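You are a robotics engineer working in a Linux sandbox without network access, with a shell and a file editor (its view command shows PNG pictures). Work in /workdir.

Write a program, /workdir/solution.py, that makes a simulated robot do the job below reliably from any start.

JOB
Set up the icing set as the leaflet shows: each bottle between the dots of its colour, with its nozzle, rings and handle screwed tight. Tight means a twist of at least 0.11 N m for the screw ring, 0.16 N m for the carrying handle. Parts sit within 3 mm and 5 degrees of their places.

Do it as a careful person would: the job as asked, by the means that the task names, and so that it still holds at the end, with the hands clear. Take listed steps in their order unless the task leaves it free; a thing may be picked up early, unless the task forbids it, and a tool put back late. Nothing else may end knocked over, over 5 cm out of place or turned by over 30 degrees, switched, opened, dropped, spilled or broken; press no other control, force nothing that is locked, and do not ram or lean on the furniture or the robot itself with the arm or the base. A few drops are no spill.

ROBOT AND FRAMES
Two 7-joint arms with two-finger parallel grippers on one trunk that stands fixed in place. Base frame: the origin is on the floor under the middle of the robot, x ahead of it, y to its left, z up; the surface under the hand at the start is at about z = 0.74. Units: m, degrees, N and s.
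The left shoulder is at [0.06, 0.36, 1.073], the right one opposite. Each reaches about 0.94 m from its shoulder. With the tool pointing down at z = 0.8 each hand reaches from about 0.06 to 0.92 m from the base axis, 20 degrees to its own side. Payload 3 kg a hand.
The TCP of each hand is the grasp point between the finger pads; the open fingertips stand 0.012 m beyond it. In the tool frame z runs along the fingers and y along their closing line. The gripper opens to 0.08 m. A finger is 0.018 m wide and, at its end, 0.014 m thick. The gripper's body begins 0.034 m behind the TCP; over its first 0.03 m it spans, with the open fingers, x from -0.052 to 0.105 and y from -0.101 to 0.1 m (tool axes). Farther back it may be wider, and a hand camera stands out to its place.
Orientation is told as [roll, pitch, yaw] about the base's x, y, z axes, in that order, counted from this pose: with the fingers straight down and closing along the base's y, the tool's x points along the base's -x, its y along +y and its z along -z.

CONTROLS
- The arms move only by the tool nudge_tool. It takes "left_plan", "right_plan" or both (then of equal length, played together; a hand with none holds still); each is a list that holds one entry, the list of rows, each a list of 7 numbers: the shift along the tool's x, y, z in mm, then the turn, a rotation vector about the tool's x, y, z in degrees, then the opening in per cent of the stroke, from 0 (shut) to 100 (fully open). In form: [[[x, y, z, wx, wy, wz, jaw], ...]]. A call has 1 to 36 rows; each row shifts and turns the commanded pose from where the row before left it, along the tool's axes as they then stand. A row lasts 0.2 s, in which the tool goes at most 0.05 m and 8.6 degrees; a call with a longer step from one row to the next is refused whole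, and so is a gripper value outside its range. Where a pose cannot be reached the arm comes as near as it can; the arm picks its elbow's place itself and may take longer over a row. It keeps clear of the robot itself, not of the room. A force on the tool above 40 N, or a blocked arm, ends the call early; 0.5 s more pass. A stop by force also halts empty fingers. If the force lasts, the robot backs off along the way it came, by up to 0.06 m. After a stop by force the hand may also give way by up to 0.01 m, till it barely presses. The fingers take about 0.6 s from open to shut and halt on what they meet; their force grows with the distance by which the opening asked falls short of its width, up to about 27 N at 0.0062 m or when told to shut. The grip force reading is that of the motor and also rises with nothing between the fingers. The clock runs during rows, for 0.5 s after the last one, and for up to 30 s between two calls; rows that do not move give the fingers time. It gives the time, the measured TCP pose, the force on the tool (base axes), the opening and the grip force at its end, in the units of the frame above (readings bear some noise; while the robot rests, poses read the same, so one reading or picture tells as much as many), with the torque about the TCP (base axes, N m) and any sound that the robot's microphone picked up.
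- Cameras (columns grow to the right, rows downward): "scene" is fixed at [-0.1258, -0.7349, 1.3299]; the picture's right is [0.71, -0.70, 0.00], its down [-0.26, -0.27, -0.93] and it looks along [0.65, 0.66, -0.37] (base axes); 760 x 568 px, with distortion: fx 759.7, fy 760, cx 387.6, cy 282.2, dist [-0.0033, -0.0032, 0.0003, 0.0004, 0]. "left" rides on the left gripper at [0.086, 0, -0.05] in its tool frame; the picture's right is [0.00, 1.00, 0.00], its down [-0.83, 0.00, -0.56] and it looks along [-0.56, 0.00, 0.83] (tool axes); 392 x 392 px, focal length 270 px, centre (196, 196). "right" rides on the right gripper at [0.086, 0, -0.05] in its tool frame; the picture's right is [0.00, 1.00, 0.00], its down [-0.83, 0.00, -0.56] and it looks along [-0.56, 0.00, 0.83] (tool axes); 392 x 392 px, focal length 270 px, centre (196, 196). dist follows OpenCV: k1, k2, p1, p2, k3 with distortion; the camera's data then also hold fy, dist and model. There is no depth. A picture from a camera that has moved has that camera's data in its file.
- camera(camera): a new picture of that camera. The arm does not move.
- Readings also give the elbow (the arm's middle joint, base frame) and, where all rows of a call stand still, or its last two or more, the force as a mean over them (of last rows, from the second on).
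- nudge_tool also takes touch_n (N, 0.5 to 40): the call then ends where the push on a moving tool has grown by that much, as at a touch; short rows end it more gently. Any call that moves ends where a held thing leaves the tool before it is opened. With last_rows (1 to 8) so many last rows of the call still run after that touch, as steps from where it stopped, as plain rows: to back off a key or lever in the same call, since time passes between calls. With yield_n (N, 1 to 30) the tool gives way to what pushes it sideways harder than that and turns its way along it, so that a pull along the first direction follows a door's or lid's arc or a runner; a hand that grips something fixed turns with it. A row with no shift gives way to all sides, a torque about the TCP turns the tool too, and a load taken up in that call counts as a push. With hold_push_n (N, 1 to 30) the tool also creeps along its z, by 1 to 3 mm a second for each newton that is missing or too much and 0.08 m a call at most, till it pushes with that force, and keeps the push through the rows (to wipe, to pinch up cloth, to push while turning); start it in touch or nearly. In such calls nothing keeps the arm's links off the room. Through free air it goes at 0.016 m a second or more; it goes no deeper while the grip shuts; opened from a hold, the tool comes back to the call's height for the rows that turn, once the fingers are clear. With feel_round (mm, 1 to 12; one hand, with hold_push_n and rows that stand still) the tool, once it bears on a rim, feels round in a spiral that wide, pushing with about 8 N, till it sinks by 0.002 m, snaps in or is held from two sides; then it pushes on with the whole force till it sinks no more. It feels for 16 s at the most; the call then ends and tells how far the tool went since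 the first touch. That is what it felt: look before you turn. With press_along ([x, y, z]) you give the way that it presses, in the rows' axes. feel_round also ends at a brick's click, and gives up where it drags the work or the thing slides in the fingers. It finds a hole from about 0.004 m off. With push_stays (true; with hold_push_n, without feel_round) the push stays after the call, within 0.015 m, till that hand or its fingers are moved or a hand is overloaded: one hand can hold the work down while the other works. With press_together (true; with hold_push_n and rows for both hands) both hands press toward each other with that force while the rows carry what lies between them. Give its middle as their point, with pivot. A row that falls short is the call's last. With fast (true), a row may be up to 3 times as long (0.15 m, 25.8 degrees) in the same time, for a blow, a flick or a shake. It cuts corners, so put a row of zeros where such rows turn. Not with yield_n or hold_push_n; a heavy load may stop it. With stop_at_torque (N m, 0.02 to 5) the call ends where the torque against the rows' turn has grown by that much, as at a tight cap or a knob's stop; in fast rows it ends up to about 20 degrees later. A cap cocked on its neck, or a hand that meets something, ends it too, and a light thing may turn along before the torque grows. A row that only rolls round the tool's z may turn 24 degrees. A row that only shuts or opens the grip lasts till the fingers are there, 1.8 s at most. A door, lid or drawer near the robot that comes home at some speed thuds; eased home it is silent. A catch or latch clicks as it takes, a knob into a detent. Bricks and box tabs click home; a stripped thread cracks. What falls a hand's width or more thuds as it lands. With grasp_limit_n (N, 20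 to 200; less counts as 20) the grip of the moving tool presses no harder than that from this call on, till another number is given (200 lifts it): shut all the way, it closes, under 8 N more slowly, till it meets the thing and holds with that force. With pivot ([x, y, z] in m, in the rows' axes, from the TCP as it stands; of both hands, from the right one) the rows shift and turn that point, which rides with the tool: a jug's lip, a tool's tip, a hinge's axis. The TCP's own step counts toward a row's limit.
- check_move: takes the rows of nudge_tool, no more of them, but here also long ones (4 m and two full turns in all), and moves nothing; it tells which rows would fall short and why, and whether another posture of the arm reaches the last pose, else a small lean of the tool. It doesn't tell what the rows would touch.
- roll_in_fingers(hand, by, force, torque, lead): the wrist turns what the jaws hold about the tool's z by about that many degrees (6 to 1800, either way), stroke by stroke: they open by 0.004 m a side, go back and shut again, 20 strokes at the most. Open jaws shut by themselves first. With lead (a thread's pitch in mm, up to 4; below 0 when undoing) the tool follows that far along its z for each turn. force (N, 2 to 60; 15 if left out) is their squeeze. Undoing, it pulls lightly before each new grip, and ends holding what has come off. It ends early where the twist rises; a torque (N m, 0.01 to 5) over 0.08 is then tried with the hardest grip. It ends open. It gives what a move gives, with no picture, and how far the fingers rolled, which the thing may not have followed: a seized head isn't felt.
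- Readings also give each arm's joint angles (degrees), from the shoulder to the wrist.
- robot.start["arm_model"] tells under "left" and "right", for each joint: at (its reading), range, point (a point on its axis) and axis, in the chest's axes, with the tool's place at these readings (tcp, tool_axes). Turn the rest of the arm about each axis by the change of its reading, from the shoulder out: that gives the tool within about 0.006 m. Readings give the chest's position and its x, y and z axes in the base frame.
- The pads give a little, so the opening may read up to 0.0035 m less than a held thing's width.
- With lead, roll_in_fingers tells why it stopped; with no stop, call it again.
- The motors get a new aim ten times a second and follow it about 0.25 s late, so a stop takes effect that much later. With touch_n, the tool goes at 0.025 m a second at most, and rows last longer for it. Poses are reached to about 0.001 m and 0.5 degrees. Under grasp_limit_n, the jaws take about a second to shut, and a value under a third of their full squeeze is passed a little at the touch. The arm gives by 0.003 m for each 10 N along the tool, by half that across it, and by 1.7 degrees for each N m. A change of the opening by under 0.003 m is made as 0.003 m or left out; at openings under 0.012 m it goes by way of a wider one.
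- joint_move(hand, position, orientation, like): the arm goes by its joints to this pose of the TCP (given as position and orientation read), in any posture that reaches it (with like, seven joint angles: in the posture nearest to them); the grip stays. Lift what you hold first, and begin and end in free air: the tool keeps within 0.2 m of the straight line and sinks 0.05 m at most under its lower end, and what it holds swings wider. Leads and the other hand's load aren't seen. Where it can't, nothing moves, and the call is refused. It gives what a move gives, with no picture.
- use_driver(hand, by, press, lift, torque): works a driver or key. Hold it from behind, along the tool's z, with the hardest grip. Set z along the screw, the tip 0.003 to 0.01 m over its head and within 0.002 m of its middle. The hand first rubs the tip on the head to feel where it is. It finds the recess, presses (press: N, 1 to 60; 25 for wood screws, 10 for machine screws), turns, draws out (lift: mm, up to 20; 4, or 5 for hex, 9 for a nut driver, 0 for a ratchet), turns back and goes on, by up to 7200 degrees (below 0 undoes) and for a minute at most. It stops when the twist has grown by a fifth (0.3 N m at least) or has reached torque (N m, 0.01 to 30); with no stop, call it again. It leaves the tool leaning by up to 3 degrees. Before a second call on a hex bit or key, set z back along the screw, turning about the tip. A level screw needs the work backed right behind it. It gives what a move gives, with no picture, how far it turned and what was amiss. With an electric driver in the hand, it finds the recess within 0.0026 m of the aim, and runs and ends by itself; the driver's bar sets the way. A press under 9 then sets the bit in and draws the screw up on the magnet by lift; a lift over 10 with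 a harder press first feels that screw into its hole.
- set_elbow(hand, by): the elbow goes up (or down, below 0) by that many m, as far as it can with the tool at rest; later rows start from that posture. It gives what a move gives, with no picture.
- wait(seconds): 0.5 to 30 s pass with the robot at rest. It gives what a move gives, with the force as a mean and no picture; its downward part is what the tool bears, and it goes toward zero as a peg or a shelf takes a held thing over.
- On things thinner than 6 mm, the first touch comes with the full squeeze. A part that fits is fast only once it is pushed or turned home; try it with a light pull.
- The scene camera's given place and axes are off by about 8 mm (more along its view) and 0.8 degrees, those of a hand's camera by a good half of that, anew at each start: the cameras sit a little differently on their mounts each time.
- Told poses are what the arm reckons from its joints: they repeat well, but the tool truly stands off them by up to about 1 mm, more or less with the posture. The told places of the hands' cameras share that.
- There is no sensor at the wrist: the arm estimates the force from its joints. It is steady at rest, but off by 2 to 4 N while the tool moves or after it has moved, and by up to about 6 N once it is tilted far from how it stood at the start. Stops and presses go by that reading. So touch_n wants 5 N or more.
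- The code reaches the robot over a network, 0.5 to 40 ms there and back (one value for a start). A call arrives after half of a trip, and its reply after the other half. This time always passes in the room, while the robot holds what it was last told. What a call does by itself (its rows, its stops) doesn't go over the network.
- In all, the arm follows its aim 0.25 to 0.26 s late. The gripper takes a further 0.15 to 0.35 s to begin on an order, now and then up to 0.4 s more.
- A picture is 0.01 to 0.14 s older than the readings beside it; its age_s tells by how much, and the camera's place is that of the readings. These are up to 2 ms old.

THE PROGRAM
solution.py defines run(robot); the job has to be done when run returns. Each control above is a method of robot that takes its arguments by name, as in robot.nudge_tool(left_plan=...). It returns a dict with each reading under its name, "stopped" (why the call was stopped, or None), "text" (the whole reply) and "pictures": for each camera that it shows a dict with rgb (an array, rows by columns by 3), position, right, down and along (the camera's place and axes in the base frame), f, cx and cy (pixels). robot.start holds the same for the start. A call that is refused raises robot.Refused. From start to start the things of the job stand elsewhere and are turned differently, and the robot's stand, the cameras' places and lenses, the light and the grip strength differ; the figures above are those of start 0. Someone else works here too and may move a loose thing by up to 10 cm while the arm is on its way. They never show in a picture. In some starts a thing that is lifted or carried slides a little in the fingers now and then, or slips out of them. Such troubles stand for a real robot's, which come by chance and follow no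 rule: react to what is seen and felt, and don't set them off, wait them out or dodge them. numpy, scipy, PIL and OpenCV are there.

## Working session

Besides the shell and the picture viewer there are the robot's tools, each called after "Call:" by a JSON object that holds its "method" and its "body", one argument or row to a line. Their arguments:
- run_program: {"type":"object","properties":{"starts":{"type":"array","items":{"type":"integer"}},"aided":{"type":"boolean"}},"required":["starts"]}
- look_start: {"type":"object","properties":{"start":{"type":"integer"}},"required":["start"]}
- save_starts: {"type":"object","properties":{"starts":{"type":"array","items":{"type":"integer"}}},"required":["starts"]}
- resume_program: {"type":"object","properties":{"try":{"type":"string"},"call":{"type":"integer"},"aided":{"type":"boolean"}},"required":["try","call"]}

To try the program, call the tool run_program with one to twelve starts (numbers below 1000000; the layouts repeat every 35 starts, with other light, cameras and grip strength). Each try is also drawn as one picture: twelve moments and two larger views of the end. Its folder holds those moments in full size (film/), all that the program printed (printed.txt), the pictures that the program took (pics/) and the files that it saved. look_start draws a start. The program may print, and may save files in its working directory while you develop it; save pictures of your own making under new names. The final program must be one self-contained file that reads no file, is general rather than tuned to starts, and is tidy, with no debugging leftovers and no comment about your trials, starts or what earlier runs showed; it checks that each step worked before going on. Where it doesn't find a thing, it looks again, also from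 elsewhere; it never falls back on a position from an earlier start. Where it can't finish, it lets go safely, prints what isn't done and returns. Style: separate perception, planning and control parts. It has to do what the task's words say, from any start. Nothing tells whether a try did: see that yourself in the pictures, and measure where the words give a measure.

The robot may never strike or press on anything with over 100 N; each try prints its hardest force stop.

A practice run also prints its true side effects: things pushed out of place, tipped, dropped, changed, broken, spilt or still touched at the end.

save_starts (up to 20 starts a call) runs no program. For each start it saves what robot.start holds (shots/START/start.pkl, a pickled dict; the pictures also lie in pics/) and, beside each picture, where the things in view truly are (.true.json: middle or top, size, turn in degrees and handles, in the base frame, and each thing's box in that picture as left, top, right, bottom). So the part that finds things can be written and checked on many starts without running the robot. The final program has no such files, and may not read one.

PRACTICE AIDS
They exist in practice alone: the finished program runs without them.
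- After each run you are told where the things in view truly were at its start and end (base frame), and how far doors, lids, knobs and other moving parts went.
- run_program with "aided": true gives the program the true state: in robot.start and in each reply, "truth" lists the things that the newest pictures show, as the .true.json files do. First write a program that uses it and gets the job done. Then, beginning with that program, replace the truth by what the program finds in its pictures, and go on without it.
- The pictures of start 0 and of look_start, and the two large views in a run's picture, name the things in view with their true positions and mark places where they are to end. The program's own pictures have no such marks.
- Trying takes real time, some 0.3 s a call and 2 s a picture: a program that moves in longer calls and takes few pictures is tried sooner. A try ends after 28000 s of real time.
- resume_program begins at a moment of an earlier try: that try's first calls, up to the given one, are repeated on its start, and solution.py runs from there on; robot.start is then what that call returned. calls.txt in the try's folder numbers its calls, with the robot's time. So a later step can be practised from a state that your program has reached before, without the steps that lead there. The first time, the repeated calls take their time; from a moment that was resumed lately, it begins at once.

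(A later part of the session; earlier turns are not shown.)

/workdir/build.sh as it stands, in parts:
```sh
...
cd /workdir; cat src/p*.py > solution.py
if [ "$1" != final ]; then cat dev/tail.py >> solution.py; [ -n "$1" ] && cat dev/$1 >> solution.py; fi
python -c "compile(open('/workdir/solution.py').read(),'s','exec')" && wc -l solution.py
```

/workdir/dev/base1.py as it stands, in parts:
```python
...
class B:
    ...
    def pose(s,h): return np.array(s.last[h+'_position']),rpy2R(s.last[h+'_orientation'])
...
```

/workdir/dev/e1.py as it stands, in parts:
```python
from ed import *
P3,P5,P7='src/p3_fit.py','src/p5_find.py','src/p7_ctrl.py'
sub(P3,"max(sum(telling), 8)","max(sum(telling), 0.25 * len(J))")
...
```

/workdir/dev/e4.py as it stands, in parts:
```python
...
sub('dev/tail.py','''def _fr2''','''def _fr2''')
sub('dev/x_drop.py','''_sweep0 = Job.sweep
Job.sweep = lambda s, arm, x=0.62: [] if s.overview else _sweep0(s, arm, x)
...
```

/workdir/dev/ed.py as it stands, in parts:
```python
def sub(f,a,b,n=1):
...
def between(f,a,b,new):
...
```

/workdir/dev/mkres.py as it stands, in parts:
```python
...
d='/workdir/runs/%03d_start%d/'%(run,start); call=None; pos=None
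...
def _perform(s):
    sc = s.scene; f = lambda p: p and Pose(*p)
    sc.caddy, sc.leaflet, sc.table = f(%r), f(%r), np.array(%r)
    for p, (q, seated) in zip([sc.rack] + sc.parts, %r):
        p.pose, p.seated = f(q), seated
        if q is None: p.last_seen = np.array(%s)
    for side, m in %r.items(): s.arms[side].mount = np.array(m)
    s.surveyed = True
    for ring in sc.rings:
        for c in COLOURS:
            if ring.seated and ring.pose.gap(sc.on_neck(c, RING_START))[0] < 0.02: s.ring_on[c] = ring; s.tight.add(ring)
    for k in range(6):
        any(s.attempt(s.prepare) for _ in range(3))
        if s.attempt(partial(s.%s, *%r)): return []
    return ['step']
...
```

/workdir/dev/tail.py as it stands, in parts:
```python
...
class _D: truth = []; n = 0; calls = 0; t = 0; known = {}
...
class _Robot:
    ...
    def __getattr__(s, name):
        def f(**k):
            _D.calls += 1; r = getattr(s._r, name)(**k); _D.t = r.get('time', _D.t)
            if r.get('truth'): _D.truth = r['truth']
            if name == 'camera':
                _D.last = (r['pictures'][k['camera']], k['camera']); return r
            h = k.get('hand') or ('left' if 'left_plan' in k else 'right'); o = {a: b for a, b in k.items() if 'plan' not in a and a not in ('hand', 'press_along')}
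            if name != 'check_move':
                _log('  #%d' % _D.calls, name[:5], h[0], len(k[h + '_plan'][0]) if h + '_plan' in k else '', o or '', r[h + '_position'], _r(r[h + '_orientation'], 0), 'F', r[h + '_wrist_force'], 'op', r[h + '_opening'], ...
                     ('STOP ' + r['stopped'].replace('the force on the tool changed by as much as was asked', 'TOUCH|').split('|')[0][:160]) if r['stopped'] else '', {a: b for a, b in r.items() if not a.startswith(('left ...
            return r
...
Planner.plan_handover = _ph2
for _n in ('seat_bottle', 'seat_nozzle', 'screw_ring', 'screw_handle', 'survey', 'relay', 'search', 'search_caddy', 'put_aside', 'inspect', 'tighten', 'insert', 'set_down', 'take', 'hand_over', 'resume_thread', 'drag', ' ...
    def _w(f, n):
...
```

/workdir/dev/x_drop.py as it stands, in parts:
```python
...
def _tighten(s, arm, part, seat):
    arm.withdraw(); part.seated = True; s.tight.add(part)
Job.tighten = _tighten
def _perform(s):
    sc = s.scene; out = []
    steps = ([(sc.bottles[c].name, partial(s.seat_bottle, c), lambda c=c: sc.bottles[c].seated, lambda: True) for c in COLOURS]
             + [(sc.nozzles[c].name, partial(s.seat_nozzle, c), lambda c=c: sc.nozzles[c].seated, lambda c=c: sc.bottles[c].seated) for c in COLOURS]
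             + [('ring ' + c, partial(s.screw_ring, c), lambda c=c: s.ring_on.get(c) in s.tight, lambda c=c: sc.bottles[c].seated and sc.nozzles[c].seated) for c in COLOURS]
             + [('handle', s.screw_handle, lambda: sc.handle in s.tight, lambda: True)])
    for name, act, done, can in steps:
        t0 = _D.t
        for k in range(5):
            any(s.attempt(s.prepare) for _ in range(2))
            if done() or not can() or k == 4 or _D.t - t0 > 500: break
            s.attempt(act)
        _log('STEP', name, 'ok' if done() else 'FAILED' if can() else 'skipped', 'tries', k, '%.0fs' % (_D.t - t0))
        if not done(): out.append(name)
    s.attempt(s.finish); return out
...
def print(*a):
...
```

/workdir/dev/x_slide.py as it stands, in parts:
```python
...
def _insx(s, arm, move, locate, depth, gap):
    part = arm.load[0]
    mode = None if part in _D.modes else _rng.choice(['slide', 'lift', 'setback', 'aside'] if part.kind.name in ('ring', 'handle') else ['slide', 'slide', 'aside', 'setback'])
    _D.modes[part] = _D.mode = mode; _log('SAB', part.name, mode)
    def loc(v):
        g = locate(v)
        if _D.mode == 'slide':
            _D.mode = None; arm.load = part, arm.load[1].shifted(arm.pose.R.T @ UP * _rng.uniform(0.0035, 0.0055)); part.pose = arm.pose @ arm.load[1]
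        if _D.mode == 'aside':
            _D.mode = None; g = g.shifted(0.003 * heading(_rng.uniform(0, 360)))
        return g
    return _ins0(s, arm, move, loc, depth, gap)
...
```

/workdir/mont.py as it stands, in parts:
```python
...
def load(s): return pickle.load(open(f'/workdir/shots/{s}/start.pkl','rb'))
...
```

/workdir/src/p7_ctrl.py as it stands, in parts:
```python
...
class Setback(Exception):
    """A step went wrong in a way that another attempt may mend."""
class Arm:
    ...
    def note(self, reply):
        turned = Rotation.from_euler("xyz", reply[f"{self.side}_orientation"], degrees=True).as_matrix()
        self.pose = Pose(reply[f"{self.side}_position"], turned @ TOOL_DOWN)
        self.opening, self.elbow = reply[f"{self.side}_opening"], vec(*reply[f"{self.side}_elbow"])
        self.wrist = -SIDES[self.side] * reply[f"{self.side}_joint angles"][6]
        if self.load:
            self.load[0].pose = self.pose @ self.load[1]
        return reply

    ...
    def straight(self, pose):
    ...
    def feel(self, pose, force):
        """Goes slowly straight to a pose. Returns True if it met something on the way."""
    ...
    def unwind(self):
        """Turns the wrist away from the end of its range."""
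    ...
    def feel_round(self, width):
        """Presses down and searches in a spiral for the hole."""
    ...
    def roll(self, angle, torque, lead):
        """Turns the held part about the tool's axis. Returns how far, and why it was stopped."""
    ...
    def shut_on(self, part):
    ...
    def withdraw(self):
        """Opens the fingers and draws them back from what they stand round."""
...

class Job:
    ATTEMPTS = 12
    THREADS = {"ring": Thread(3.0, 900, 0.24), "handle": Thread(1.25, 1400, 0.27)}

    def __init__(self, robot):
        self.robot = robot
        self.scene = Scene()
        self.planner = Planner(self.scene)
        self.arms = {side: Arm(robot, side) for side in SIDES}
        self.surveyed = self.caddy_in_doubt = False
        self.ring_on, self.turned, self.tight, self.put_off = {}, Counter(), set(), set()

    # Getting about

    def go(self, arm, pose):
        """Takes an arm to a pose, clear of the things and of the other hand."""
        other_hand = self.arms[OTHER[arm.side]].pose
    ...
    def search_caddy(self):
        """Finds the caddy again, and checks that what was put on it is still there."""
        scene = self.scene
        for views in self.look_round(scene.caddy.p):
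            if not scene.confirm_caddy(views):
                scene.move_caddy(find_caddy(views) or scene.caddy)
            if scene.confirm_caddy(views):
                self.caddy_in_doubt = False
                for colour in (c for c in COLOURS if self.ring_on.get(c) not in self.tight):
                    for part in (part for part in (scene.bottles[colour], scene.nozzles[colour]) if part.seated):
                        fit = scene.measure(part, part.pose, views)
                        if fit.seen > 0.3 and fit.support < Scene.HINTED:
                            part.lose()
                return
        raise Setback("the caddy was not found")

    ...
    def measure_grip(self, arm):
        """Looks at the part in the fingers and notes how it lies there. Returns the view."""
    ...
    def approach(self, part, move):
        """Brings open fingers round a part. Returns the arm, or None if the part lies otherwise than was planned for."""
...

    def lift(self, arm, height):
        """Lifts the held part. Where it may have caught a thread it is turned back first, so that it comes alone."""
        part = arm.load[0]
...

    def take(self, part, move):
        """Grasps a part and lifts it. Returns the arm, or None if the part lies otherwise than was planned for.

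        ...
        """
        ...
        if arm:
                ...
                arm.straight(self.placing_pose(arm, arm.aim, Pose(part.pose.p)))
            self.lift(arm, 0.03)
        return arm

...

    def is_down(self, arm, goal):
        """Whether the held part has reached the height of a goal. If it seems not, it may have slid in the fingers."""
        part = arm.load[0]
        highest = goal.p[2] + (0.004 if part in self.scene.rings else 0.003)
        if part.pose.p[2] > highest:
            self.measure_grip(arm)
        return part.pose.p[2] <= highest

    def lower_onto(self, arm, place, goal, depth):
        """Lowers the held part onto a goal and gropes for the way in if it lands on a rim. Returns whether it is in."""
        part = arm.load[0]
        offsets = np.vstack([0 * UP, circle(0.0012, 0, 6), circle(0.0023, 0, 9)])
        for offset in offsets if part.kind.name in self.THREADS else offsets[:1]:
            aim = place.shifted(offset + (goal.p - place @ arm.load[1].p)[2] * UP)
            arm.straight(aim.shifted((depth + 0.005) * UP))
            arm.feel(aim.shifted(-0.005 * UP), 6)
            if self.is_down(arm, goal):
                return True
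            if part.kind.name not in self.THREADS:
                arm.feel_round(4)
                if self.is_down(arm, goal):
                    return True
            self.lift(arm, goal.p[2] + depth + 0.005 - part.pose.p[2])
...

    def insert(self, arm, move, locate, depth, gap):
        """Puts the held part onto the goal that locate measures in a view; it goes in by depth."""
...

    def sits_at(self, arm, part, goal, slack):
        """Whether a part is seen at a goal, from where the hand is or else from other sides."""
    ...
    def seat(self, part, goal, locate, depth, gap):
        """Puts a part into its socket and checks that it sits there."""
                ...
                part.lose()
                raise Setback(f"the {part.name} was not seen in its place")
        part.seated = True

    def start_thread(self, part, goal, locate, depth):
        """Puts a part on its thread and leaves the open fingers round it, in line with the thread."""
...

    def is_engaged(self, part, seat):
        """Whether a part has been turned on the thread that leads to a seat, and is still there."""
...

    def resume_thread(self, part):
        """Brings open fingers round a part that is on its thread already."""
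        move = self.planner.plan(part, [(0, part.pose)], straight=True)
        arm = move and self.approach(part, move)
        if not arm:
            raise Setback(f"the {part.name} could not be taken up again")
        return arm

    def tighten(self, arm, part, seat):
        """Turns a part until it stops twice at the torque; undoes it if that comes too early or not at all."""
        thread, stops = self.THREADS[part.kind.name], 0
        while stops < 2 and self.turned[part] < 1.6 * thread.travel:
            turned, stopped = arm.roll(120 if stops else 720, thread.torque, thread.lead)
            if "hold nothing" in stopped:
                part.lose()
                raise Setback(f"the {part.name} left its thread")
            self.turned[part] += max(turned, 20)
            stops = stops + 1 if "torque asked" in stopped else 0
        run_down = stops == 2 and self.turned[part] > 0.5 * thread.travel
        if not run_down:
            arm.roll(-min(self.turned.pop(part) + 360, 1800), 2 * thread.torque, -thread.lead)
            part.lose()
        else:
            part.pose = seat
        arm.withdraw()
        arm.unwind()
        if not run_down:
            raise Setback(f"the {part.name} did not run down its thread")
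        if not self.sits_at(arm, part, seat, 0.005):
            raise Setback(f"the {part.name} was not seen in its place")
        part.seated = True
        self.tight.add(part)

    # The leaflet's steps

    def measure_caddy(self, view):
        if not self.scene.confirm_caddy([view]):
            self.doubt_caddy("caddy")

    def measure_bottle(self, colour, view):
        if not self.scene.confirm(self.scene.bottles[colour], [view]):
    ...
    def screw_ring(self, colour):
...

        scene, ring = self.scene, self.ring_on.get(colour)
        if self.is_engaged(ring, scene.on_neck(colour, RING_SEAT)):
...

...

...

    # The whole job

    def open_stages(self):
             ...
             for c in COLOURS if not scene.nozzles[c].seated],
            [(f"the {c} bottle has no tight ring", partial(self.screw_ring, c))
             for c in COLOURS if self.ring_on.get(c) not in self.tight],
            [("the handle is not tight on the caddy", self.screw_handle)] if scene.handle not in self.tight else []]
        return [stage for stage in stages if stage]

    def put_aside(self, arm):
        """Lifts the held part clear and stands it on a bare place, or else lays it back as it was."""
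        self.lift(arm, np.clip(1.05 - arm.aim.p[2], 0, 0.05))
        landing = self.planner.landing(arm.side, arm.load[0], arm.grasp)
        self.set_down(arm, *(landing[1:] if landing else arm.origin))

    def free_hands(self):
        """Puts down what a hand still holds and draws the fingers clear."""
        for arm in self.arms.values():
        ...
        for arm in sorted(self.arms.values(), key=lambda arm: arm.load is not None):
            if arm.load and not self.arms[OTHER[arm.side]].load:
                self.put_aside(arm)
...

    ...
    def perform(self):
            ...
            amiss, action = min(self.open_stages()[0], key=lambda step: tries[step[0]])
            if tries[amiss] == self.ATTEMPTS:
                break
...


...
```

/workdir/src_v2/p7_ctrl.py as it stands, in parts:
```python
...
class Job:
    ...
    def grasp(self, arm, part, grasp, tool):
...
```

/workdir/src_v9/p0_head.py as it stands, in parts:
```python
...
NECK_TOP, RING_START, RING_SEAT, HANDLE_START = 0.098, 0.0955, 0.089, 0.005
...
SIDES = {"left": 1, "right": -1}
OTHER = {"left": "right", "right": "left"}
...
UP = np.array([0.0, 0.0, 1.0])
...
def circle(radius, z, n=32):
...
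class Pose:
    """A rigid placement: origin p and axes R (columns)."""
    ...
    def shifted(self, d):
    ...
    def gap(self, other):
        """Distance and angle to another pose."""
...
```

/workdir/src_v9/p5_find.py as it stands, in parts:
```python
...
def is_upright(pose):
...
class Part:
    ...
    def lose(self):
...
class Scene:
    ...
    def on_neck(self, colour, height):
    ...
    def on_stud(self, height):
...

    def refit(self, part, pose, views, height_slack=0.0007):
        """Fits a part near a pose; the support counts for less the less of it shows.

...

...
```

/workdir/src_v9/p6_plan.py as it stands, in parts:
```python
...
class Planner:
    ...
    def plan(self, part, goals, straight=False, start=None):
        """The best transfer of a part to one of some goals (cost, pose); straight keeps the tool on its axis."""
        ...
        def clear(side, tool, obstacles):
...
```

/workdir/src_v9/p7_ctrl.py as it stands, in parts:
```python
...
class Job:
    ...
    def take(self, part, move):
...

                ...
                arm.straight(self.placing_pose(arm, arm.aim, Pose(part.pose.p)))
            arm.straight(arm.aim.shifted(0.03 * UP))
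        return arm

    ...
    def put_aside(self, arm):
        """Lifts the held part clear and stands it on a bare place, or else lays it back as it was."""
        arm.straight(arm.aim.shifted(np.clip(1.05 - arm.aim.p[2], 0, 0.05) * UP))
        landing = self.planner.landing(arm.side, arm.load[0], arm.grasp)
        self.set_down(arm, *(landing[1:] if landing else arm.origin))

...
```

```bash
cd /workdir; ./L 31 115 585 680 210 | grep -v "plan \|refit\|DUMP" | cut -c1-210 | head -50; echo; grep -h "roll_.*'by': -" runs/031_*/log.txt | sed 's/ j[-0-9,]* / /' | cut -c1-330
```

```text
 585.2 #277 roll_ l {by: 150,force: 15,torque: 0.24,lead: 3.0} [0.6742,0.1431,0.8631] [-0.0,0.0,150.0] F [1.4,2.5,-0.1] op 0.0501 {fingers rolled: 150.0,strokes: 2}
 601.1 #278 roll_ l {by: 150,force: 15,torque: 0.24,lead: 3.0} [0.6744,0.1434,0.8624] [0.0,1.0,120.0] F [0.0,0.4,-0.5] op 0.0492 {fingers rolled: 150.0,strokes: 2}
 611.9 #279 roll_ l {by: -660.0,force: 15,torque: 0.48,lead: -3.0} [0.6743,0.143,0.8699] [-0.0,0.0,71.0] F [1.7,1.7,-2.3] op 0.0331 STOP it has come off its thread and is still held {fingers rolled: -310.0,stro
 613.0 #280 nudge l 1 [0.6743,0.143,0.8699] [-0.0,0.0,71.0] F [1.6,1.6,-2.3] op 0.0471 
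 614.4 #281 nudge l 4 [0.6738,0.1438,0.9703] [-0.0,0.0,71.0] F [1.0,-1.3,-0.7] op 0.0471 
 616.7 #282 nudge l 9 [0.6738,0.1437,0.9701] [-0.0,0.0,20.0] F [1.8,0.1,0.3] op 0.0471 
 616.7 PRINT Setback: the ring did not run down its thread.
 616.7 == search ring
 617.9 #283 nudge l 3 [0.6201,0.1189,0.9667] [0.0,6.0,20.0] F [-0.8,-0.5,0.6] op 0.08 
 619.7 #285 nudge l 6 [0.6342,0.1535,0.9659] [0.0,4.0,-19.0] F [0.8,-1.8,0.0] op 0.08 
 621.6 #286 nudge l 7 [0.651,0.1949,0.9665] [-0.0,6.0,-65.0] F [-0.5,-0.4,0.5] op 0.08 
 621.6 find ring [62,63] 14.1s | 0.70 at [0.6751,0.1426,0.8519] tilt 0.1 err [0.1,-0.4,-0.1] tilt 0 | 0.66 at [0.6751,0.1425,0.8519] tilt 0.1 err [0.1,-0.5,-0.1] tilt 0
 621.6 -- inspect ring
 637.2 #288 nudge l 4 [0.6804,0.1336,0.9601] [0.0,16.0,-60.0] F [0.3,-0.1,0.0] op 0.08 
 639.7 #290 nudge l 9 [0.681,0.1429,0.9601] [0.0,8.0,1.0] F [1.8,1.4,-0.1] op 0.08 
 642.0 #291 nudge l 9 [0.6805,0.1517,0.9603] [-0.0,16.0,61.0] F [0.7,-0.9,-0.3] op 0.08 
 642.0 find ring [64,65] 14.8s | 0.67 at [0.675,0.1424,0.8509] tilt 0.2 err [0.0,-0.6,-1.1] tilt 0 | 0.67 at [0.675,0.1424,0.8509] tilt 0.1 err [0.0,-0.6,-1.1] tilt 0
 642.0 == screw_ring pink
 642.0 -- take ring
 657.4 #293 nudge l 9 [0.7003,0.1042,0.9599] [-7.0,4.0,-1.0] F [0.3,0.2,0.1] op 0.0499 
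 659.8 #294 nudge l 9 [0.721,0.0573,0.9595] [-0.0,0.0,-62.0] F [1.0,2.0,0.3] op 0.0499 
 661.1 #296 nudge l 3 [0.7204,0.0574,0.8989] [-0.0,0.0,-62.0] F [0.7,-0.5,0.9] op 0.0469 
 664.4 #297 nudge l 14 {touch_n: 12} [0.7208,0.0568,0.8606] [-0.0,0.0,-62.0] F [0.7,-0.2,0.7] op 0.0469 
 666.1 #298 nudge l 1 [0.7208,0.0568,0.8605] [-0.0,0.0,-62.0] F [0.4,-0.3,0.6] op 0.0324 
 668.0 #299 nudge l 7 [0.7208,0.0573,0.8606] [0.0,0.0,-32.0] F [1.7,0.8,1.7] op 0.0322 
 669.1 #300 nudge l 3 [0.7202,0.0566,0.8901] [-0.0,0.0,-32.0] F [-0.8,0.8,-3.9] op 0.032 
 669.1 SAB ring None
 669.1 -- insert
 670.3 #301 nudge l 3 [0.7218,0.0572,0.9096] [0.0,-0.0,-40.0] F [1.9,-1.8,-3.7] op 0.032 
 670.3 TRUE pink icing bottle [0.722,0.057,0.848] yaw 83.0 tilt 1 was [0.72,0.057,0.799]
 670.3 TRUE gold round nozzle [0.721,0.057,0.911] yaw -103.0 tilt 1 was [0.72,0.058,0.861]
 670.3 held ring 67 sup 0.55 base moved [-0.2,0.1,-0.1] turn [0.0,1.1,0.1] at [0.722,0.0573,0.9008] tilt 1.0 err [1.0,0.3,-0.2] tilt 1
 670.3 PRINT Setback: the pink bottle was not where it had been.
 671.3 #303 nudge l 1 [0.7216,0.0571,0.9096] [0.0,-0.0,-40.0] F [1.8,-1.2,-3.7] op 0.032 
 671.3 -- put_aside
 672.6 #304 nudge l 4 [0.7221,0.0573,0.9601] [0.0,-0.0,-40.0] F [-0.7,0.6,-3.1] op 0.032 
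 672.6 == set_down
 675.5 #305 nudge l 12 [0.5333,0.024,0.8507] [1.0,-3.0,-73.0] F [1.6,-0.3,-0.1] op 0.032 STOP stopped in row 11 (left hand): the force on the tool passed its limit at 55 N (the readings are from after the stop)
 675.5 PRINT Setback: stopped in row 11 (left hand): the force on the tool passed its limit at 55 N (the readings are from after the stop); the commanded pose is now the measured one.
 676.2 #306 nudge l 1 [0.5333,0.0241,0.8506] [1.0,-3.0,-73.0] F [2.2,0.0,0.8] op 0.032 {stops so far: 1,the hardest at 55 N}
 677.3 #307 nudge l 36 {touch_n: 6} [0.5337,0.0239,0.8506] [1.0,-2.0,-73.0] F [2.2,1.8,-1.0] op 0.032 STOP stopped in row 3 (left hand): TOUCH {stops so far: 1,the hardest at 55 N}
 678.5 #308 nudge l 1 [0.5337,0.0239,0.8505] [1.0,-2.0,-73.0] F [2.3,2.5,0.1] op 0.0469 {stops so far: 1,the hardest at 55 N}
 679.8 #309 nudge l 4 [0.5302,0.0276,0.9501] [1.0,-3.0,-73.0] F [1.2,1.0,-1.0] op 0.0469 {stops so far: 1,the hardest at 55 N}
 679.8 == search ring

 318.9   #167 roll_ l  {'by': -660.0, 'force': 15, 'torque': 0.48, 'lead': -3.0} [0.6208, 0.2229, 0.8689] [0.0, 0.0, 110.0] F [0.1, -1.5, -2.8] op 0.0322  STOP it has come off its thread and is still held {'fingers rolled': -310.0, 'strokes': 2}
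 431.1   #222 roll_ l  {'by': -420.0, 'force': 15, 'torque': 0.48, 'lead': -3.0} [0.5421, 0.1644, 0.8694] [0.0, 0.0, 120.0] F [0.5, 0.3, -2.1] op 0.0329  STOP it has come off its thread and is still held {'fingers rolled': -250.0, 'strokes': 2}
 325.4   #169 roll_ r  {'by': -660.0, 'force': 15, 'torque': 0.48, 'lead': -3.0} [0.586, 0.0531, 0.8686] [-0.0, 0.0, -100.0] F [-0.4, 2.1, -0.2] op 0.032  STOP it has come off its thread and is still held {'fingers rolled': -480.0, 'strokes': 3}
 284.2   #162 roll_ l  {'by': -420.0, 'force': 15, 'torque': 0.48, 'lead': -3.0} [0.5651, 0.0894, 0.8707] [0.0, 0.0, 110.0] F [-0.6, -0.1, -1.1] op 0.0332  STOP it has come off its thread and is still held {'fingers rolled': -240.0, 'strokes': 2}
 360.5   #192 roll_ l  {'by': -420.0, 'force': 15, 'torque': 0.48, 'lead': -3.0} [0.6563, 0.062, 0.8691] [0.0, 0.0, 100.0] F [-0.4, -1.5, -0.9] op 0.0321  STOP it has come off its thread and is still held {'fingers rolled': -230.0, 'strokes': 2}
 364.0   #195 roll_ l  {'by': -420.0, 'force': 15, 'torque': 0.48, 'lead': -3.0} [0.7226, 0.0572, 0.8697] [-0.0, 0.0, 90.0] F [0.2, 0.2, 0.7] op 0.0331  STOP it has come off its thread and is still held {'fingers rolled': -220.0, 'strokes': 2}
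 611.9   #279 roll_ l  {'by': -660.0, 'force': 15, 'torque': 0.48, 'lead': -3.0} [0.6743, 0.143, 0.8699] [-0.0, 0.0, 71.0] F [1.7, 1.7, -2.3] op 0.0331  STOP it has come off its thread and is still held {'fingers rolled': -310.0, 'strokes': 2}
 348.6   #176 roll_ l  {'by': -660.0, 'force': 15, 'torque': 0.48, 'lead': -3.0} [0.5499, 0.2463, 0.869] [0.0, 0.0, 70.0] F [1.1, -0.7, -1.2] op 0.0328  STOP it has come off its thread and is still held {'fingers rolled': -310.0, 'strokes': 2}
 456.6   #211 roll_ r  {'by': -660.0, 'force': 15, 'torque': 0.48, 'lead': -3.0} [0.5054, 0.158, 0.8684] [-0.0, -0.0, -90.0] F [-2.4, 0.1, 0.5] op 0.032  STOP it has come off its thread and is still held {'fingers rolled': -300.0, 'strokes': 2}
1011.7   #389 roll_ r  {'by': -660.0, 'force': 15, 'torque': 0.54, 'lead': -1.25} [0.552, 0.1897, 0.9131] [0.0, 0.0, 89.0] F [-1.1, -0.2, -1.0] op 0.0475   {'fingers rolled': -660.0, 'strokes': 5}
 626.9   #290 roll_ r  {'by': -660.0, 'force': 15, 'torque': 0.48, 'lead': -3.0} [0.4462, 0.267, 0.8703] [-0.0, -0.0, -90.0] F [-0.7, -0.7, 0.6] op 0.0322  STOP it has come off its thread and is still held {'fingers rolled': -470.0, 'strokes': 3}
 756.0   #349 roll_ l  {'by': -420.0, 'force': 15, 'torque': 0.48, 'lead': -3.0} [0.5283, 0.3182, 0.8658] [0.0, 0.0, 100.0] F [-1.3, 1.1, -2.0] op 0.0336  STOP it has come off its thread and is still held {'fingers rolled': -210.0, 'strokes': 2}
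1034.5   #429 roll_ r  {'by': -660.0, 'force': 15, 'torque': 0.48, 'lead': -3.0} [0.53, 0.2197, 0.8673] [0.0, 0.0, -100.0] F [-0.9, 0.4, 1.2] op 0.0322  STOP it has come off its thread and is still held {'fingers rolled': -460.0, 'strokes': 3}
```

```bash
cd /workdir; ./L 31 116 925 1210 250 | grep -v "plan \|DUMP" | cut -c1-250 | grep -v "nudge . [0-9]* \[.*op 0.0[78]" | head -70; ./L 31 106 800 830 220 | cut -c1-220
```

```text
 932.3 #387 roll_ r {by: 150,force: 15,torque: 0.27,lead: 1.25} [0.5514,0.191,0.9105] [-0.0,0.0,-60.0] F [-1.9,-1.0,-0.5] op 0.0479 {fingers rolled: 150.0,strokes: 2}
 957.0 #388 roll_ r {by: 150,force: 15,torque: 0.27,lead: 1.25} [0.5516,0.1902,0.9102] [0.0,0.0,-30.0] F [-2.4,-2.1,-1.3] op 0.0479 {fingers rolled: 150.0,strokes: 3}
1011.7 #389 roll_ r {by: -660.0,force: 15,torque: 0.54,lead: -1.25} [0.552,0.1897,0.9131] [0.0,0.0,89.0] F [-1.1,-0.2,-1.0] op 0.0475 {fingers rolled: -660.0,strokes: 5}
1013.0 #390 nudge r 1 [0.552,0.1897,0.9131] [0.0,0.0,89.0] F [-1.0,-0.2,-1.0] op 0.0506 
1014.3 #391 nudge r 4 [0.5522,0.1899,1.0134] [0.0,0.0,89.0] F [-0.8,-1.4,-0.3] op 0.0506 
1014.3 PRINT Setback: the handle did not run down its thread.
1014.3 == search handle
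1016.7 #392 nudge r 9 [0.4529,-0.1221,1.0442] [0.0,-0.0,47.0] F [-1.5,-0.9,0.8] op 0.0506 
1019.2 #393 nudge r 10 [0.3411,-0.4701,1.0807] [0.0,0.0,0.0] F [-1.5,-0.8,-0.1] op 0.0506 
1022.1 TRUE carrying handle [0.552,0.19,0.85] yaw -66.0 tilt 0 was [0.553,0.188,0.859]
1025.9 find handle [90,91] 5.8s | 0.82 at [0.5523,0.1903,0.8505] tilt 0.1 err [0.3,0.3,0.5] tilt 0 | 0.58 at [0.5541,0.1863,0.847] tilt 0.4 err [2.1,-3.7,-3.0] tilt 0
1025.9 -- inspect handle
1037.7 find handle [92,93] 7.1s | 0.82 at [0.5524,0.1902,0.8502] tilt 0.2 err [0.4,0.2,0.2] tilt 0 | 0.82 at [0.5524,0.1902,0.8502] tilt 0.1 err [0.4,0.2,0.2] tilt 0
1037.7 == screw_handle
1037.7 -- take handle
1046.0 #404 set_e l {by: 0.15} [0.5275,0.145,0.9994] [0.0,-1.0,61.0] F [0.7,-1.8,-0.5] op 0.0799 E[0.11,0.28,1.38] 
1048.4 #405 nudge l 9 [0.5395,0.166,1.0052] [1.0,-0.0,2.0] F [-0.2,-1.2,-3.4] op 0.05 
1050.9 #406 nudge l 10 [0.5529,0.1902,1.0106] [0.0,-0.0,-64.0] F [0.0,-0.7,-0.8] op 0.05 
1050.9 refit handle [94] sup 0.87 seen 1.00 moved [0.2,-0.2,-1.0] at [0.5526,0.1901,0.8492] tilt 0.1 err [0.6,0.1,-0.8] tilt 0
1050.9 refit handle [92,93,94] sup 0.81 seen 0.99 moved [-0.1,0.2,0.7] at [0.5525,0.1903,0.8499] tilt 0.1 err [0.5,0.3,-0.1] tilt 0
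1052.2 #408 nudge l 3 [0.5519,0.1898,0.9493] [0.0,0.0,-65.0] F [1.4,-1.5,0.4] op 0.05 
1055.5 #409 nudge l 14 {touch_n: 12} [0.5519,0.1906,0.9112] [0.0,0.0,-64.0] F [0.3,-1.0,-0.6] op 0.05 
1057.6 #410 nudge l 1 [0.5518,0.1904,0.9112] [0.0,0.0,-64.0] F [0.0,-1.0,-1.4] op 0.0306 
1059.5 #411 nudge l 7 [0.5525,0.1897,0.9116] [0.0,0.0,-35.0] F [0.4,-0.7,-0.5] op 0.0304 
1060.6 #412 nudge l 3 [0.5523,0.1899,0.9412] [0.0,0.0,-34.0] F [0.8,-0.2,-2.2] op 0.0304 
1060.6 SAB handle None
1060.6 -- insert
1062.4 #413 nudge l 6 [0.5513,0.1901,0.9325] [-0.0,0.0,-60.0] F [0.1,-0.9,-2.5] op 0.0304 
1062.4 TRUE chocolate icing bottle [0.602,0.169,0.799] yaw -23.0 tilt 0 was [0.602,0.165,0.799]
1062.4 TRUE silver star nozzle [0.603,0.17,0.861] yaw -133.0 tilt 0 was [0.603,0.166,0.861]
1062.4 TRUE carrying handle [0.551,0.191,0.871] yaw -90.0 tilt 0 was [0.552,0.19,0.85]
1062.4 held handle 95 sup 0.87 base moved [-0.1,1.5,0.9] turn [-0.6,0.3,0.0] at [0.552,0.1898,0.8703] tilt 0.6 err [1.0,-1.2,-0.7] tilt 0
1062.4 caddy sup 0.81 seen 0.53 [-0.3,2.8,0.2] [0.5517,0.1923,0.7406] turn 1.6
1062.4 caddy sup 0.81 seen 0.53 [0.8,0.6,0.2] [0.5518,0.1923,0.7406] turn 1.7
1063.4 #415 nudge l 1 [0.5508,0.1936,0.9271] [-0.0,-0.0,-60.0] F [1.4,-0.5,-0.7] op 0.0304 
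1065.4 #416 nudge l 7 {touch_n: 6} [0.5513,0.1924,0.9124] [-0.0,-0.0,-60.0] F [4.0,-1.5,-4.3] op 0.0304 STOP stopped in row 7 (left hand): TOUCH 
1065.4 DOWN True [1.2,-0.9,-0.4]
1065.4 INSERTED handle [1.2,-0.9,-0.4]
1066.9 #417 nudge l 1 [0.5513,0.1923,0.9124] [-0.0,-0.0,-60.0] F [0.5,-0.4,-0.7] op 0.0504 
1067.7 #418 nudge l 1 [0.5528,0.1927,0.9115] [-0.0,0.0,-60.0] F [1.2,0.3,-0.8] op 0.0504 
1067.7 -- tighten handle
1111.7 #419 roll_ l {by: 720,force: 15,torque: 0.27,lead: 1.25} [0.5509,0.1922,0.9099] [-1.0,-0.0,120.0] F [0.2,1.5,0.4] op 0.0477 {fingers rolled: 720.0,strokes: 5}
1164.6 #420 roll_ l {by: 720,force: 15,torque: 0.27,lead: 1.25} [0.551,0.1925,0.9082] [-1.0,0.0,119.0] F [1.6,0.6,-0.1] op 0.0475 {fingers rolled: 720.0,strokes: 5}
1186.6 #421 roll_ l {by: 720,force: 15,torque: 0.27,lead: 1.25} [0.5511,0.1925,0.9087] [1.0,0.0,-67.0] F [0.1,-0.9,-0.5] op 0.0475 STOP the twist at the wrist rose to the torque asked for {fingers rolled: 2.0,strokes: 2}
1199.6 #422 roll_ l {by: 120,force: 15,torque: 0.27,lead: 1.25} [0.551,0.1921,0.9091] [0.0,0.0,-70.0] F [2.3,-0.2,-1.1] op 0.0475 STOP the twist at the wrist rose to the torque asked for {fingers rolled: 1.0,strokes: 2}
1200.8 #423 nudge l 1 [0.551,0.1921,0.9091] [0.0,0.0,-70.0] F [2.2,-0.2,-1.0] op 0.0506 
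1202.1 #424 nudge l 4 [0.5501,0.192,1.0087] [0.0,0.0,-70.0] F [1.4,0.3,-0.1] op 0.0506 
1202.1 TRUE carrying handle [0.551,0.192,0.845] yaw -93.0 tilt 0 was [0.551,0.191,0.871]
1202.1 refit handle [96] sup 0.85 seen 0.89 moved [0.4,-0.6,-2.1] at [0.552,0.1917,0.8435] tilt 0.1 err [1.0,-0.3,-1.5] tilt 0
1205.0 #426 nudge l 11 [0.3388,0.4692,1.0802] [-0.0,-0.0,0.0] F [2.3,-1.7,-0.9] op 0.0506 
1205.0 PRINT The icing set is assembled.
 801.0 #298 nudge r 4 [0.5434,0.1643,0.9566] [0.0,-0.0,43.0] F [-2.3,-1.2,-2.2] op 0.047 
 801.0 refit ring [68] sup 0.77 seen 0.71 moved [-1.2,-0.7,0.4] at [0.5431,0.1649,0.8456] tilt 0.1 err [0.1,-0.1,-0.4] tilt 0
 801.0 == screw_handle
 801.0 plan handle 0.1s (right,cost 0.19,[0.131,0.0,0.05,0.0],[0.675,-0.135,0.885],[0.57,-0.17,45.92,-40.3],[0.566,0.214,0.911],[0.68,0.0,64.16,-41.41])
 801.0 -- take handle
 803.8 #300 nudge r 10 [0.6757,-0.1344,0.9848] [0.0,-0.0,60.0] F [-2.4,0.1,-0.1] op 0.05 
 803.8 refit rack [69] sup 0.93 seen 0.87 moved [1.1,2.8,-0.9] at [0.6782,-0.0492,0.7523] tilt 0.3 err [2.2,1.8,-0.7] tilt 0
 803.8 refit handle [69] sup 0.92 seen 1.00 moved [0.6,0.6,-0.8] at [0.6759,-0.1339,0.8231] tilt 0.3 err [0.9,0.1,-0.9] tilt 0
 805.0 #302 nudge r 3 [0.6758,-0.1336,0.9241] [-0.0,0.0,61.0] F [-1.2,0.0,0.2] op 0.05 
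 808.4 #303 nudge r 14 {touch_n: 12} [0.6763,-0.1338,0.883] [-0.0,0.0,61.0] F [-2.5,0.7,1.7] op 0.05 
 810.0 #304 nudge r 1 [0.6764,-0.1339,0.8829] [-0.0,0.0,61.0] F [-2.5,0.6,1.9] op 0.0307 
 811.1 #305 nudge r 3 [0.6761,-0.1338,0.9132] [-0.0,0.0,61.0] F [-1.8,-1.6,-2.2] op 0.0307 
 811.1 SAB handle setback
 811.1 -- insert
 817.6 #306 nudge r 27 [0.5664,0.2145,0.9299] [0.0,-0.0,90.0] F [-3.1,1.6,0.0] op 0.0307 
 817.6 TRUE carrying handle [0.566,0.213,0.871] yaw -62.0 tilt 1 was [0.675,-0.134,0.824]
 817.6 held handle 70 sup 0.89 base moved [0.2,1.2,-0.3] turn [-0.7,0.4,0.0] at [0.566,0.2148,0.8704] tilt 0.8 err [0.0,1.8,-0.6] tilt 1
 817.6 caddy sup 0.83 seen 0.55 [0.1,1.6,0.5] [0.5664,0.2156,0.7406] turn 0.6
 817.6 caddy sup 0.83 seen 0.55 [0.1,0.5,0.5] [0.5664,0.2156,0.7406] turn 0.6
 818.6 #308 nudge r 1 [0.5659,0.2154,0.9238] [-1.0,-0.0,90.0] F [-2.0,-0.2,-1.6] op 0.0307 
 820.6 #309 nudge r 7 {touch_n: 6} [0.5658,0.2166,0.9093] [-1.0,-0.0,90.0] F [0.3,3.9,-0.9] op 0.0307 STOP stopped in row 7 (right hand): TOUCH 
 820.6 DOWN True [-0.3,1.4,-0.8]
 820.6 PRINT Setback: sabotage at the goal.
 821.3 #310 nudge r 1 [0.5659,0.2166,0.9093] [-1.0,-0.0,90.0] F [-1.0,4.5,-0.8] op 0.0307 
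 821.3 -- put_aside
 823.2 #311 nudge r 7 [0.5663,0.2157,0.9096] [-1.0,-1.0,119.0] F [-1.6,1.6,0.3] op 0.0307 
 824.7 #312 nudge r 4 [0.5663,0.2158,0.9601] [-1.0,-0.0,120.0] F [-1.3,0.4,-1.9] op 0.0307 
 824.7 == set_down
```

```bash
cd /workdir/dev; cat > /tmp/e2.py <<'EOF'
from ed import *
f='src/p7_ctrl.py'
between(f,'    def lift(self, arm, height):','    def take(self, part, move):','')
sub(f,'''            self.lift(arm, 0.03)
''','''            arm.straight(arm.aim.shifted(0.03 * UP))
''')
sub(f,'''        self.lift(arm, np.clip(1.05 - arm.aim.p[2], 0, 0.05))
''','''        arm.straight(arm.aim.shifted(np.clip(1.05 - arm.aim.p[2], 0, 0.05) * UP))
''')
between(f,'    def is_down(self, arm, goal):','    def insert(self, arm, move, locate, depth, gap):','''    def is_down(self, arm, goal):
        """Whether the held part has come down on a goal. If it seems not, it may have slid in the fingers."""
        part = arm.load[0]
        if part.pose.p[2] - goal.p[2] > 0.003:
            self.measure_grip(arm)
        return part.pose.p[2] - goal.p[2] <= 0.003 or self.scene.is_on_thread(part)

    def lower_onto(self, arm, place, goal, depth):
        """Lowers the held part onto a goal and gropes for the way in if it lands on a rim. Returns whether it is in."""
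        threaded = arm.load[0].kind.name in self.THREADS
        offsets = np.vstack([0 * UP, circle(0.0012, 0, 6), circle(0.0023, 0, 9)])
        for offset in offsets if threaded else offsets[:1]:
            aim = place.shifted(offset + (goal.p - place @ arm.load[1].p)[2] * UP)
            arm.straight(aim.shifted((depth + 0.005) * UP))
            arm.feel(aim.shifted(-0.005 * UP), 6)
            if self.is_down(arm, goal):
                return True
        if not threaded:
            arm.feel_round(4)
        return not threaded and self.is_down(arm, goal)

''')
between(f,'    def is_engaged(self, part, seat):','    # The leaflet\'s steps','''    def resume_thread(self, part):
        """Brings open fingers round a part that is on its thread already."""
        part.pose, part.seated = Pose(part.pose.p), True
        move = self.planner.plan(part, [(0, part.pose)], straight=True)
        arm = move and self.approach(part, move)
        if not arm:
            raise Setback(f"the {part.name} could not be taken up again")
        return arm

    def take_off(self, arm, part):
        """Turns a part back off its thread, and lifts it clear if it is free.

        A light pull tells that for the handle. A bottle would come along unfelt, so a ring must be reported free.
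        """
        thread = self.THREADS[part.kind.name]
        _, stopped = arm.roll(-min(self.turned.pop(part) + 600, 1800), 2 * thread.torque, -thread.lead)
        part.pose, part.seated = Pose(arm.aim.p - arm.grasp.height * UP), False
        if "still held" in stopped or part is self.scene.handle:
            arm.shut_on(part)
            if not arm.feel(arm.aim.shifted(0.045 * UP), 8):
                return
        arm.withdraw()
        part.lose()

    def tighten(self, arm, part, seat):
        """Turns a part until it stops twice at the torque; undoes it if that comes too early or not at all."""
        thread, stops = self.THREADS[part.kind.name], 0
        while stops < 2 and self.turned[part] < 1.6 * thread.travel:
            turned, stopped = arm.roll(120 if stops else 720, thread.torque, thread.lead)
            if "hold nothing" in stopped:
                part.lose()
                raise Setback(f"the {part.name} left its thread")
            self.turned[part] += max(turned, 20)
            stops = stops + 1 if "torque asked" in stopped else 0
        if stops < 2 or self.turned[part] < 0.5 * thread.travel:
            self.take_off(arm, part)
            raise Setback(f"the {part.name} did not run down its thread")
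        part.pose = seat
        arm.withdraw()
        arm.unwind()
        if not self.sits_at(arm, part, seat, 0.005):
            raise Setback(f"the {part.name} was not seen in its place")
        self.tight.add(part)

    def screw(self, part, start, locate, depth):
        """Puts a part on the thread that begins at start, unless it stands there already, and turns it tight."""
        self.locate(part)
        if self.scene.is_on_thread(part) and part.pose.gap(start)[0] < 0.02:
            arm = self.resume_thread(part)
        else:
            arm = self.start_thread(part, start, locate, depth)
        self.tighten(arm, part, min(self.scene.seats(part), key=lambda seat: seat.gap(start)[0]))

''')
between(f,'''        scene, ring = self.scene, self.ring_on.get(colour)''','''    # The whole job''','''        def rank(ring):
            distance = ring.pose.gap(start)[0] if ring.pose else np.inf
            return distance > 0.02, scene.is_on_thread(ring), ring.pose is None, ring in self.put_off, distance

        scene, start = self.scene, self.scene.on_neck(colour, RING_START)
        ring = min((ring for ring in scene.rings if ring not in self.tight.values()), key=rank)
        self.screw(ring, start, locate, 0.0365)
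        self.tight[colour] = ring

    def screw_handle(self):
        def locate(view):
            self.measure_caddy(view)
            return self.scene.on_stud(HANDLE_START)

        self.screw(self.scene.handle, self.scene.on_stud(HANDLE_START), locate, 0.009)
        self.tight["caddy"] = self.scene.handle

''')
sub(f,'''            raise Setback(f"the {part.name} was not seen in its place")
        self.tight.add(part)
''','''            raise Setback(f"the {part.name} was not seen in its place")
''')
sub(f,'''        self.ring_on, self.turned, self.tight, self.put_off = {}, Counter(), set(), set()''','''        self.turned, self.tight, self.put_off = Counter(), {}, set()''')
sub(f,'''class Job:
    ATTEMPTS = 12
''','''class Job:
    """The steps of the job.

    turned counts the degrees that each part has gone down its thread; tight holds the part that has been screwed
    tight on each bottle and on the caddy; put_off holds the parts that were passed over once.
    """

    ATTEMPTS, PATIENCE = 12, 3600
''')
sub(f,'(c for c in COLOURS if self.ring_on.get(c) not in self.tight)','(c for c in COLOURS if c not in self.tight)')
sub(f,'''            [(f"the {c} bottle has no tight ring", partial(self.screw_ring, c))
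             for c in COLOURS if self.ring_on.get(c) not in self.tight],''','''            [(f"the {c} bottle has no tight ring", partial(self.screw_ring, c))
             for c in COLOURS if c not in self.tight],''')
sub(f,'if scene.handle not in self.tight else []','if "caddy" not in self.tight else []')
sub(f,'''        """Puts down what a hand still holds and draws the fingers clear."""''','''        """Puts down what a hand still holds and draws the fingers clear. A part on its thread is left there."""''')
sub(f,'''            if arm.load and not self.arms[OTHER[arm.side]].load:''','''            if arm.load and not self.arms[OTHER[arm.side]].load and not self.scene.is_on_thread(arm.load[0]):''')
sub(f,'''            if tries[amiss] == self.ATTEMPTS:''','''            if tries[amiss] == self.ATTEMPTS or max(arm.clock for arm in self.arms.values()) > self.PATIENCE:''')
sub(f,'''        self.wrist = -SIDES[self.side] * reply[f"{self.side}_joint angles"][6]
''','''        self.wrist, self.clock = -SIDES[self.side] * reply[f"{self.side}_joint angles"][6], reply["time"]
''')
f='src/p5_find.py'
sub(f,'''    def refit(self, part, pose, views, height_slack=0.0007):''','''    def seats(self, part):
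        """The poses in which a part would be screwed tight."""
        necks = [self.on_neck(colour, RING_SEAT) for colour, bottle in self.bottles.items() if bottle.seated]
        return {"ring": necks, "handle": [self.on_stud(0)]}.get(part.kind.name, [])

    def is_on_thread(self, part):
        """Whether a part stands so low over a seat that it may have caught the thread."""
        slack = 0.010 if part is self.handle else 0.013
        return (part.pose is not None and is_upright(part.pose)
                and any(part.pose.gap(seat)[0] < slack for seat in self.seats(part)))

    def refit(self, part, pose, views, height_slack=0.0007):''')
# harness
f='dev/tail.py'
sub(f,"""            _D.calls += 1; r = getattr""","""            if _D.t > getattr(_D, 'limit', 1800): raise TimeoutError('dev limit')
            _D.calls += 1; r = getattr""")
sub(f,"'resume_thread', 'drag', 'make_room'","'resume_thread', 'drag', 'make_room', 'take_off', 'let_go'")
sub('dev/mkres.py',"s.ring_on[c] = ring; s.tight.add(ring)","s.tight[c] = ring")
sub('dev/x_drop.py',"arm.withdraw(); part.seated = True; s.tight.add(part)","arm.withdraw(); part.seated = True")
sub('dev/x_drop.py',"s.ring_on.get(c) in s.tight","c in s.tight")
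sub('dev/x_drop.py',"sc.handle in s.tight","'caddy' in s.tight")
sub('dev/x_slide.py',"['slide', 'lift', 'setback', 'aside'] if","['slide', 'setback', 'aside'] if")
sub('dev/x_slide.py',"mode = None if part in _D.modes else","mode = None if part in _D.modes or part.kind.name in ('bottle', 'nozzle') else")
EOF
PYTHONPATH=. python /tmp/e2.py; cd ..; grep -n "ring_on\|self.tight" src/*.py; ./build.sh x_slide.py; python - <<'EOF'
import pickle,glob
f=glob.glob('/workdir/shots/*/start.pkl')[0]; d=pickle.load(open(f,'rb')); print(d['time'])
EOF
```

```text
src/p7_ctrl.py:207:        self.turned, self.tight, self.put_off = Counter(), {}, set()
src/p7_ctrl.py:326:                for colour in (c for c in COLOURS if c not in self.tight):
src/p7_ctrl.py:622:        self.tighten(arm, part, min(self.scene.seats(part), key=lambda seat: seat.gap(start)[0]))
src/p7_ctrl.py:658:        ring = min((ring for ring in scene.rings if ring not in self.tight.values()), key=rank)
src/p7_ctrl.py:660:        self.tight[colour] = ring
src/p7_ctrl.py:668:        self.tight["caddy"] = self.scene.handle
src/p7_ctrl.py:681:             for c in COLOURS if c not in self.tight],
src/p7_ctrl.py:682:            [("the handle is not tight on the caddy", self.screw_handle)] if "caddy" not in self.tight else []]
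2497 solution.py
0.0
```

```bash
cd /workdir; sed -i 's/slack = 0.010 if part is self.handle/slack = 0.009 if part is self.handle/' src/p5_find.py; ./build.sh x_slide.py
```

```text
2497 solution.py
```

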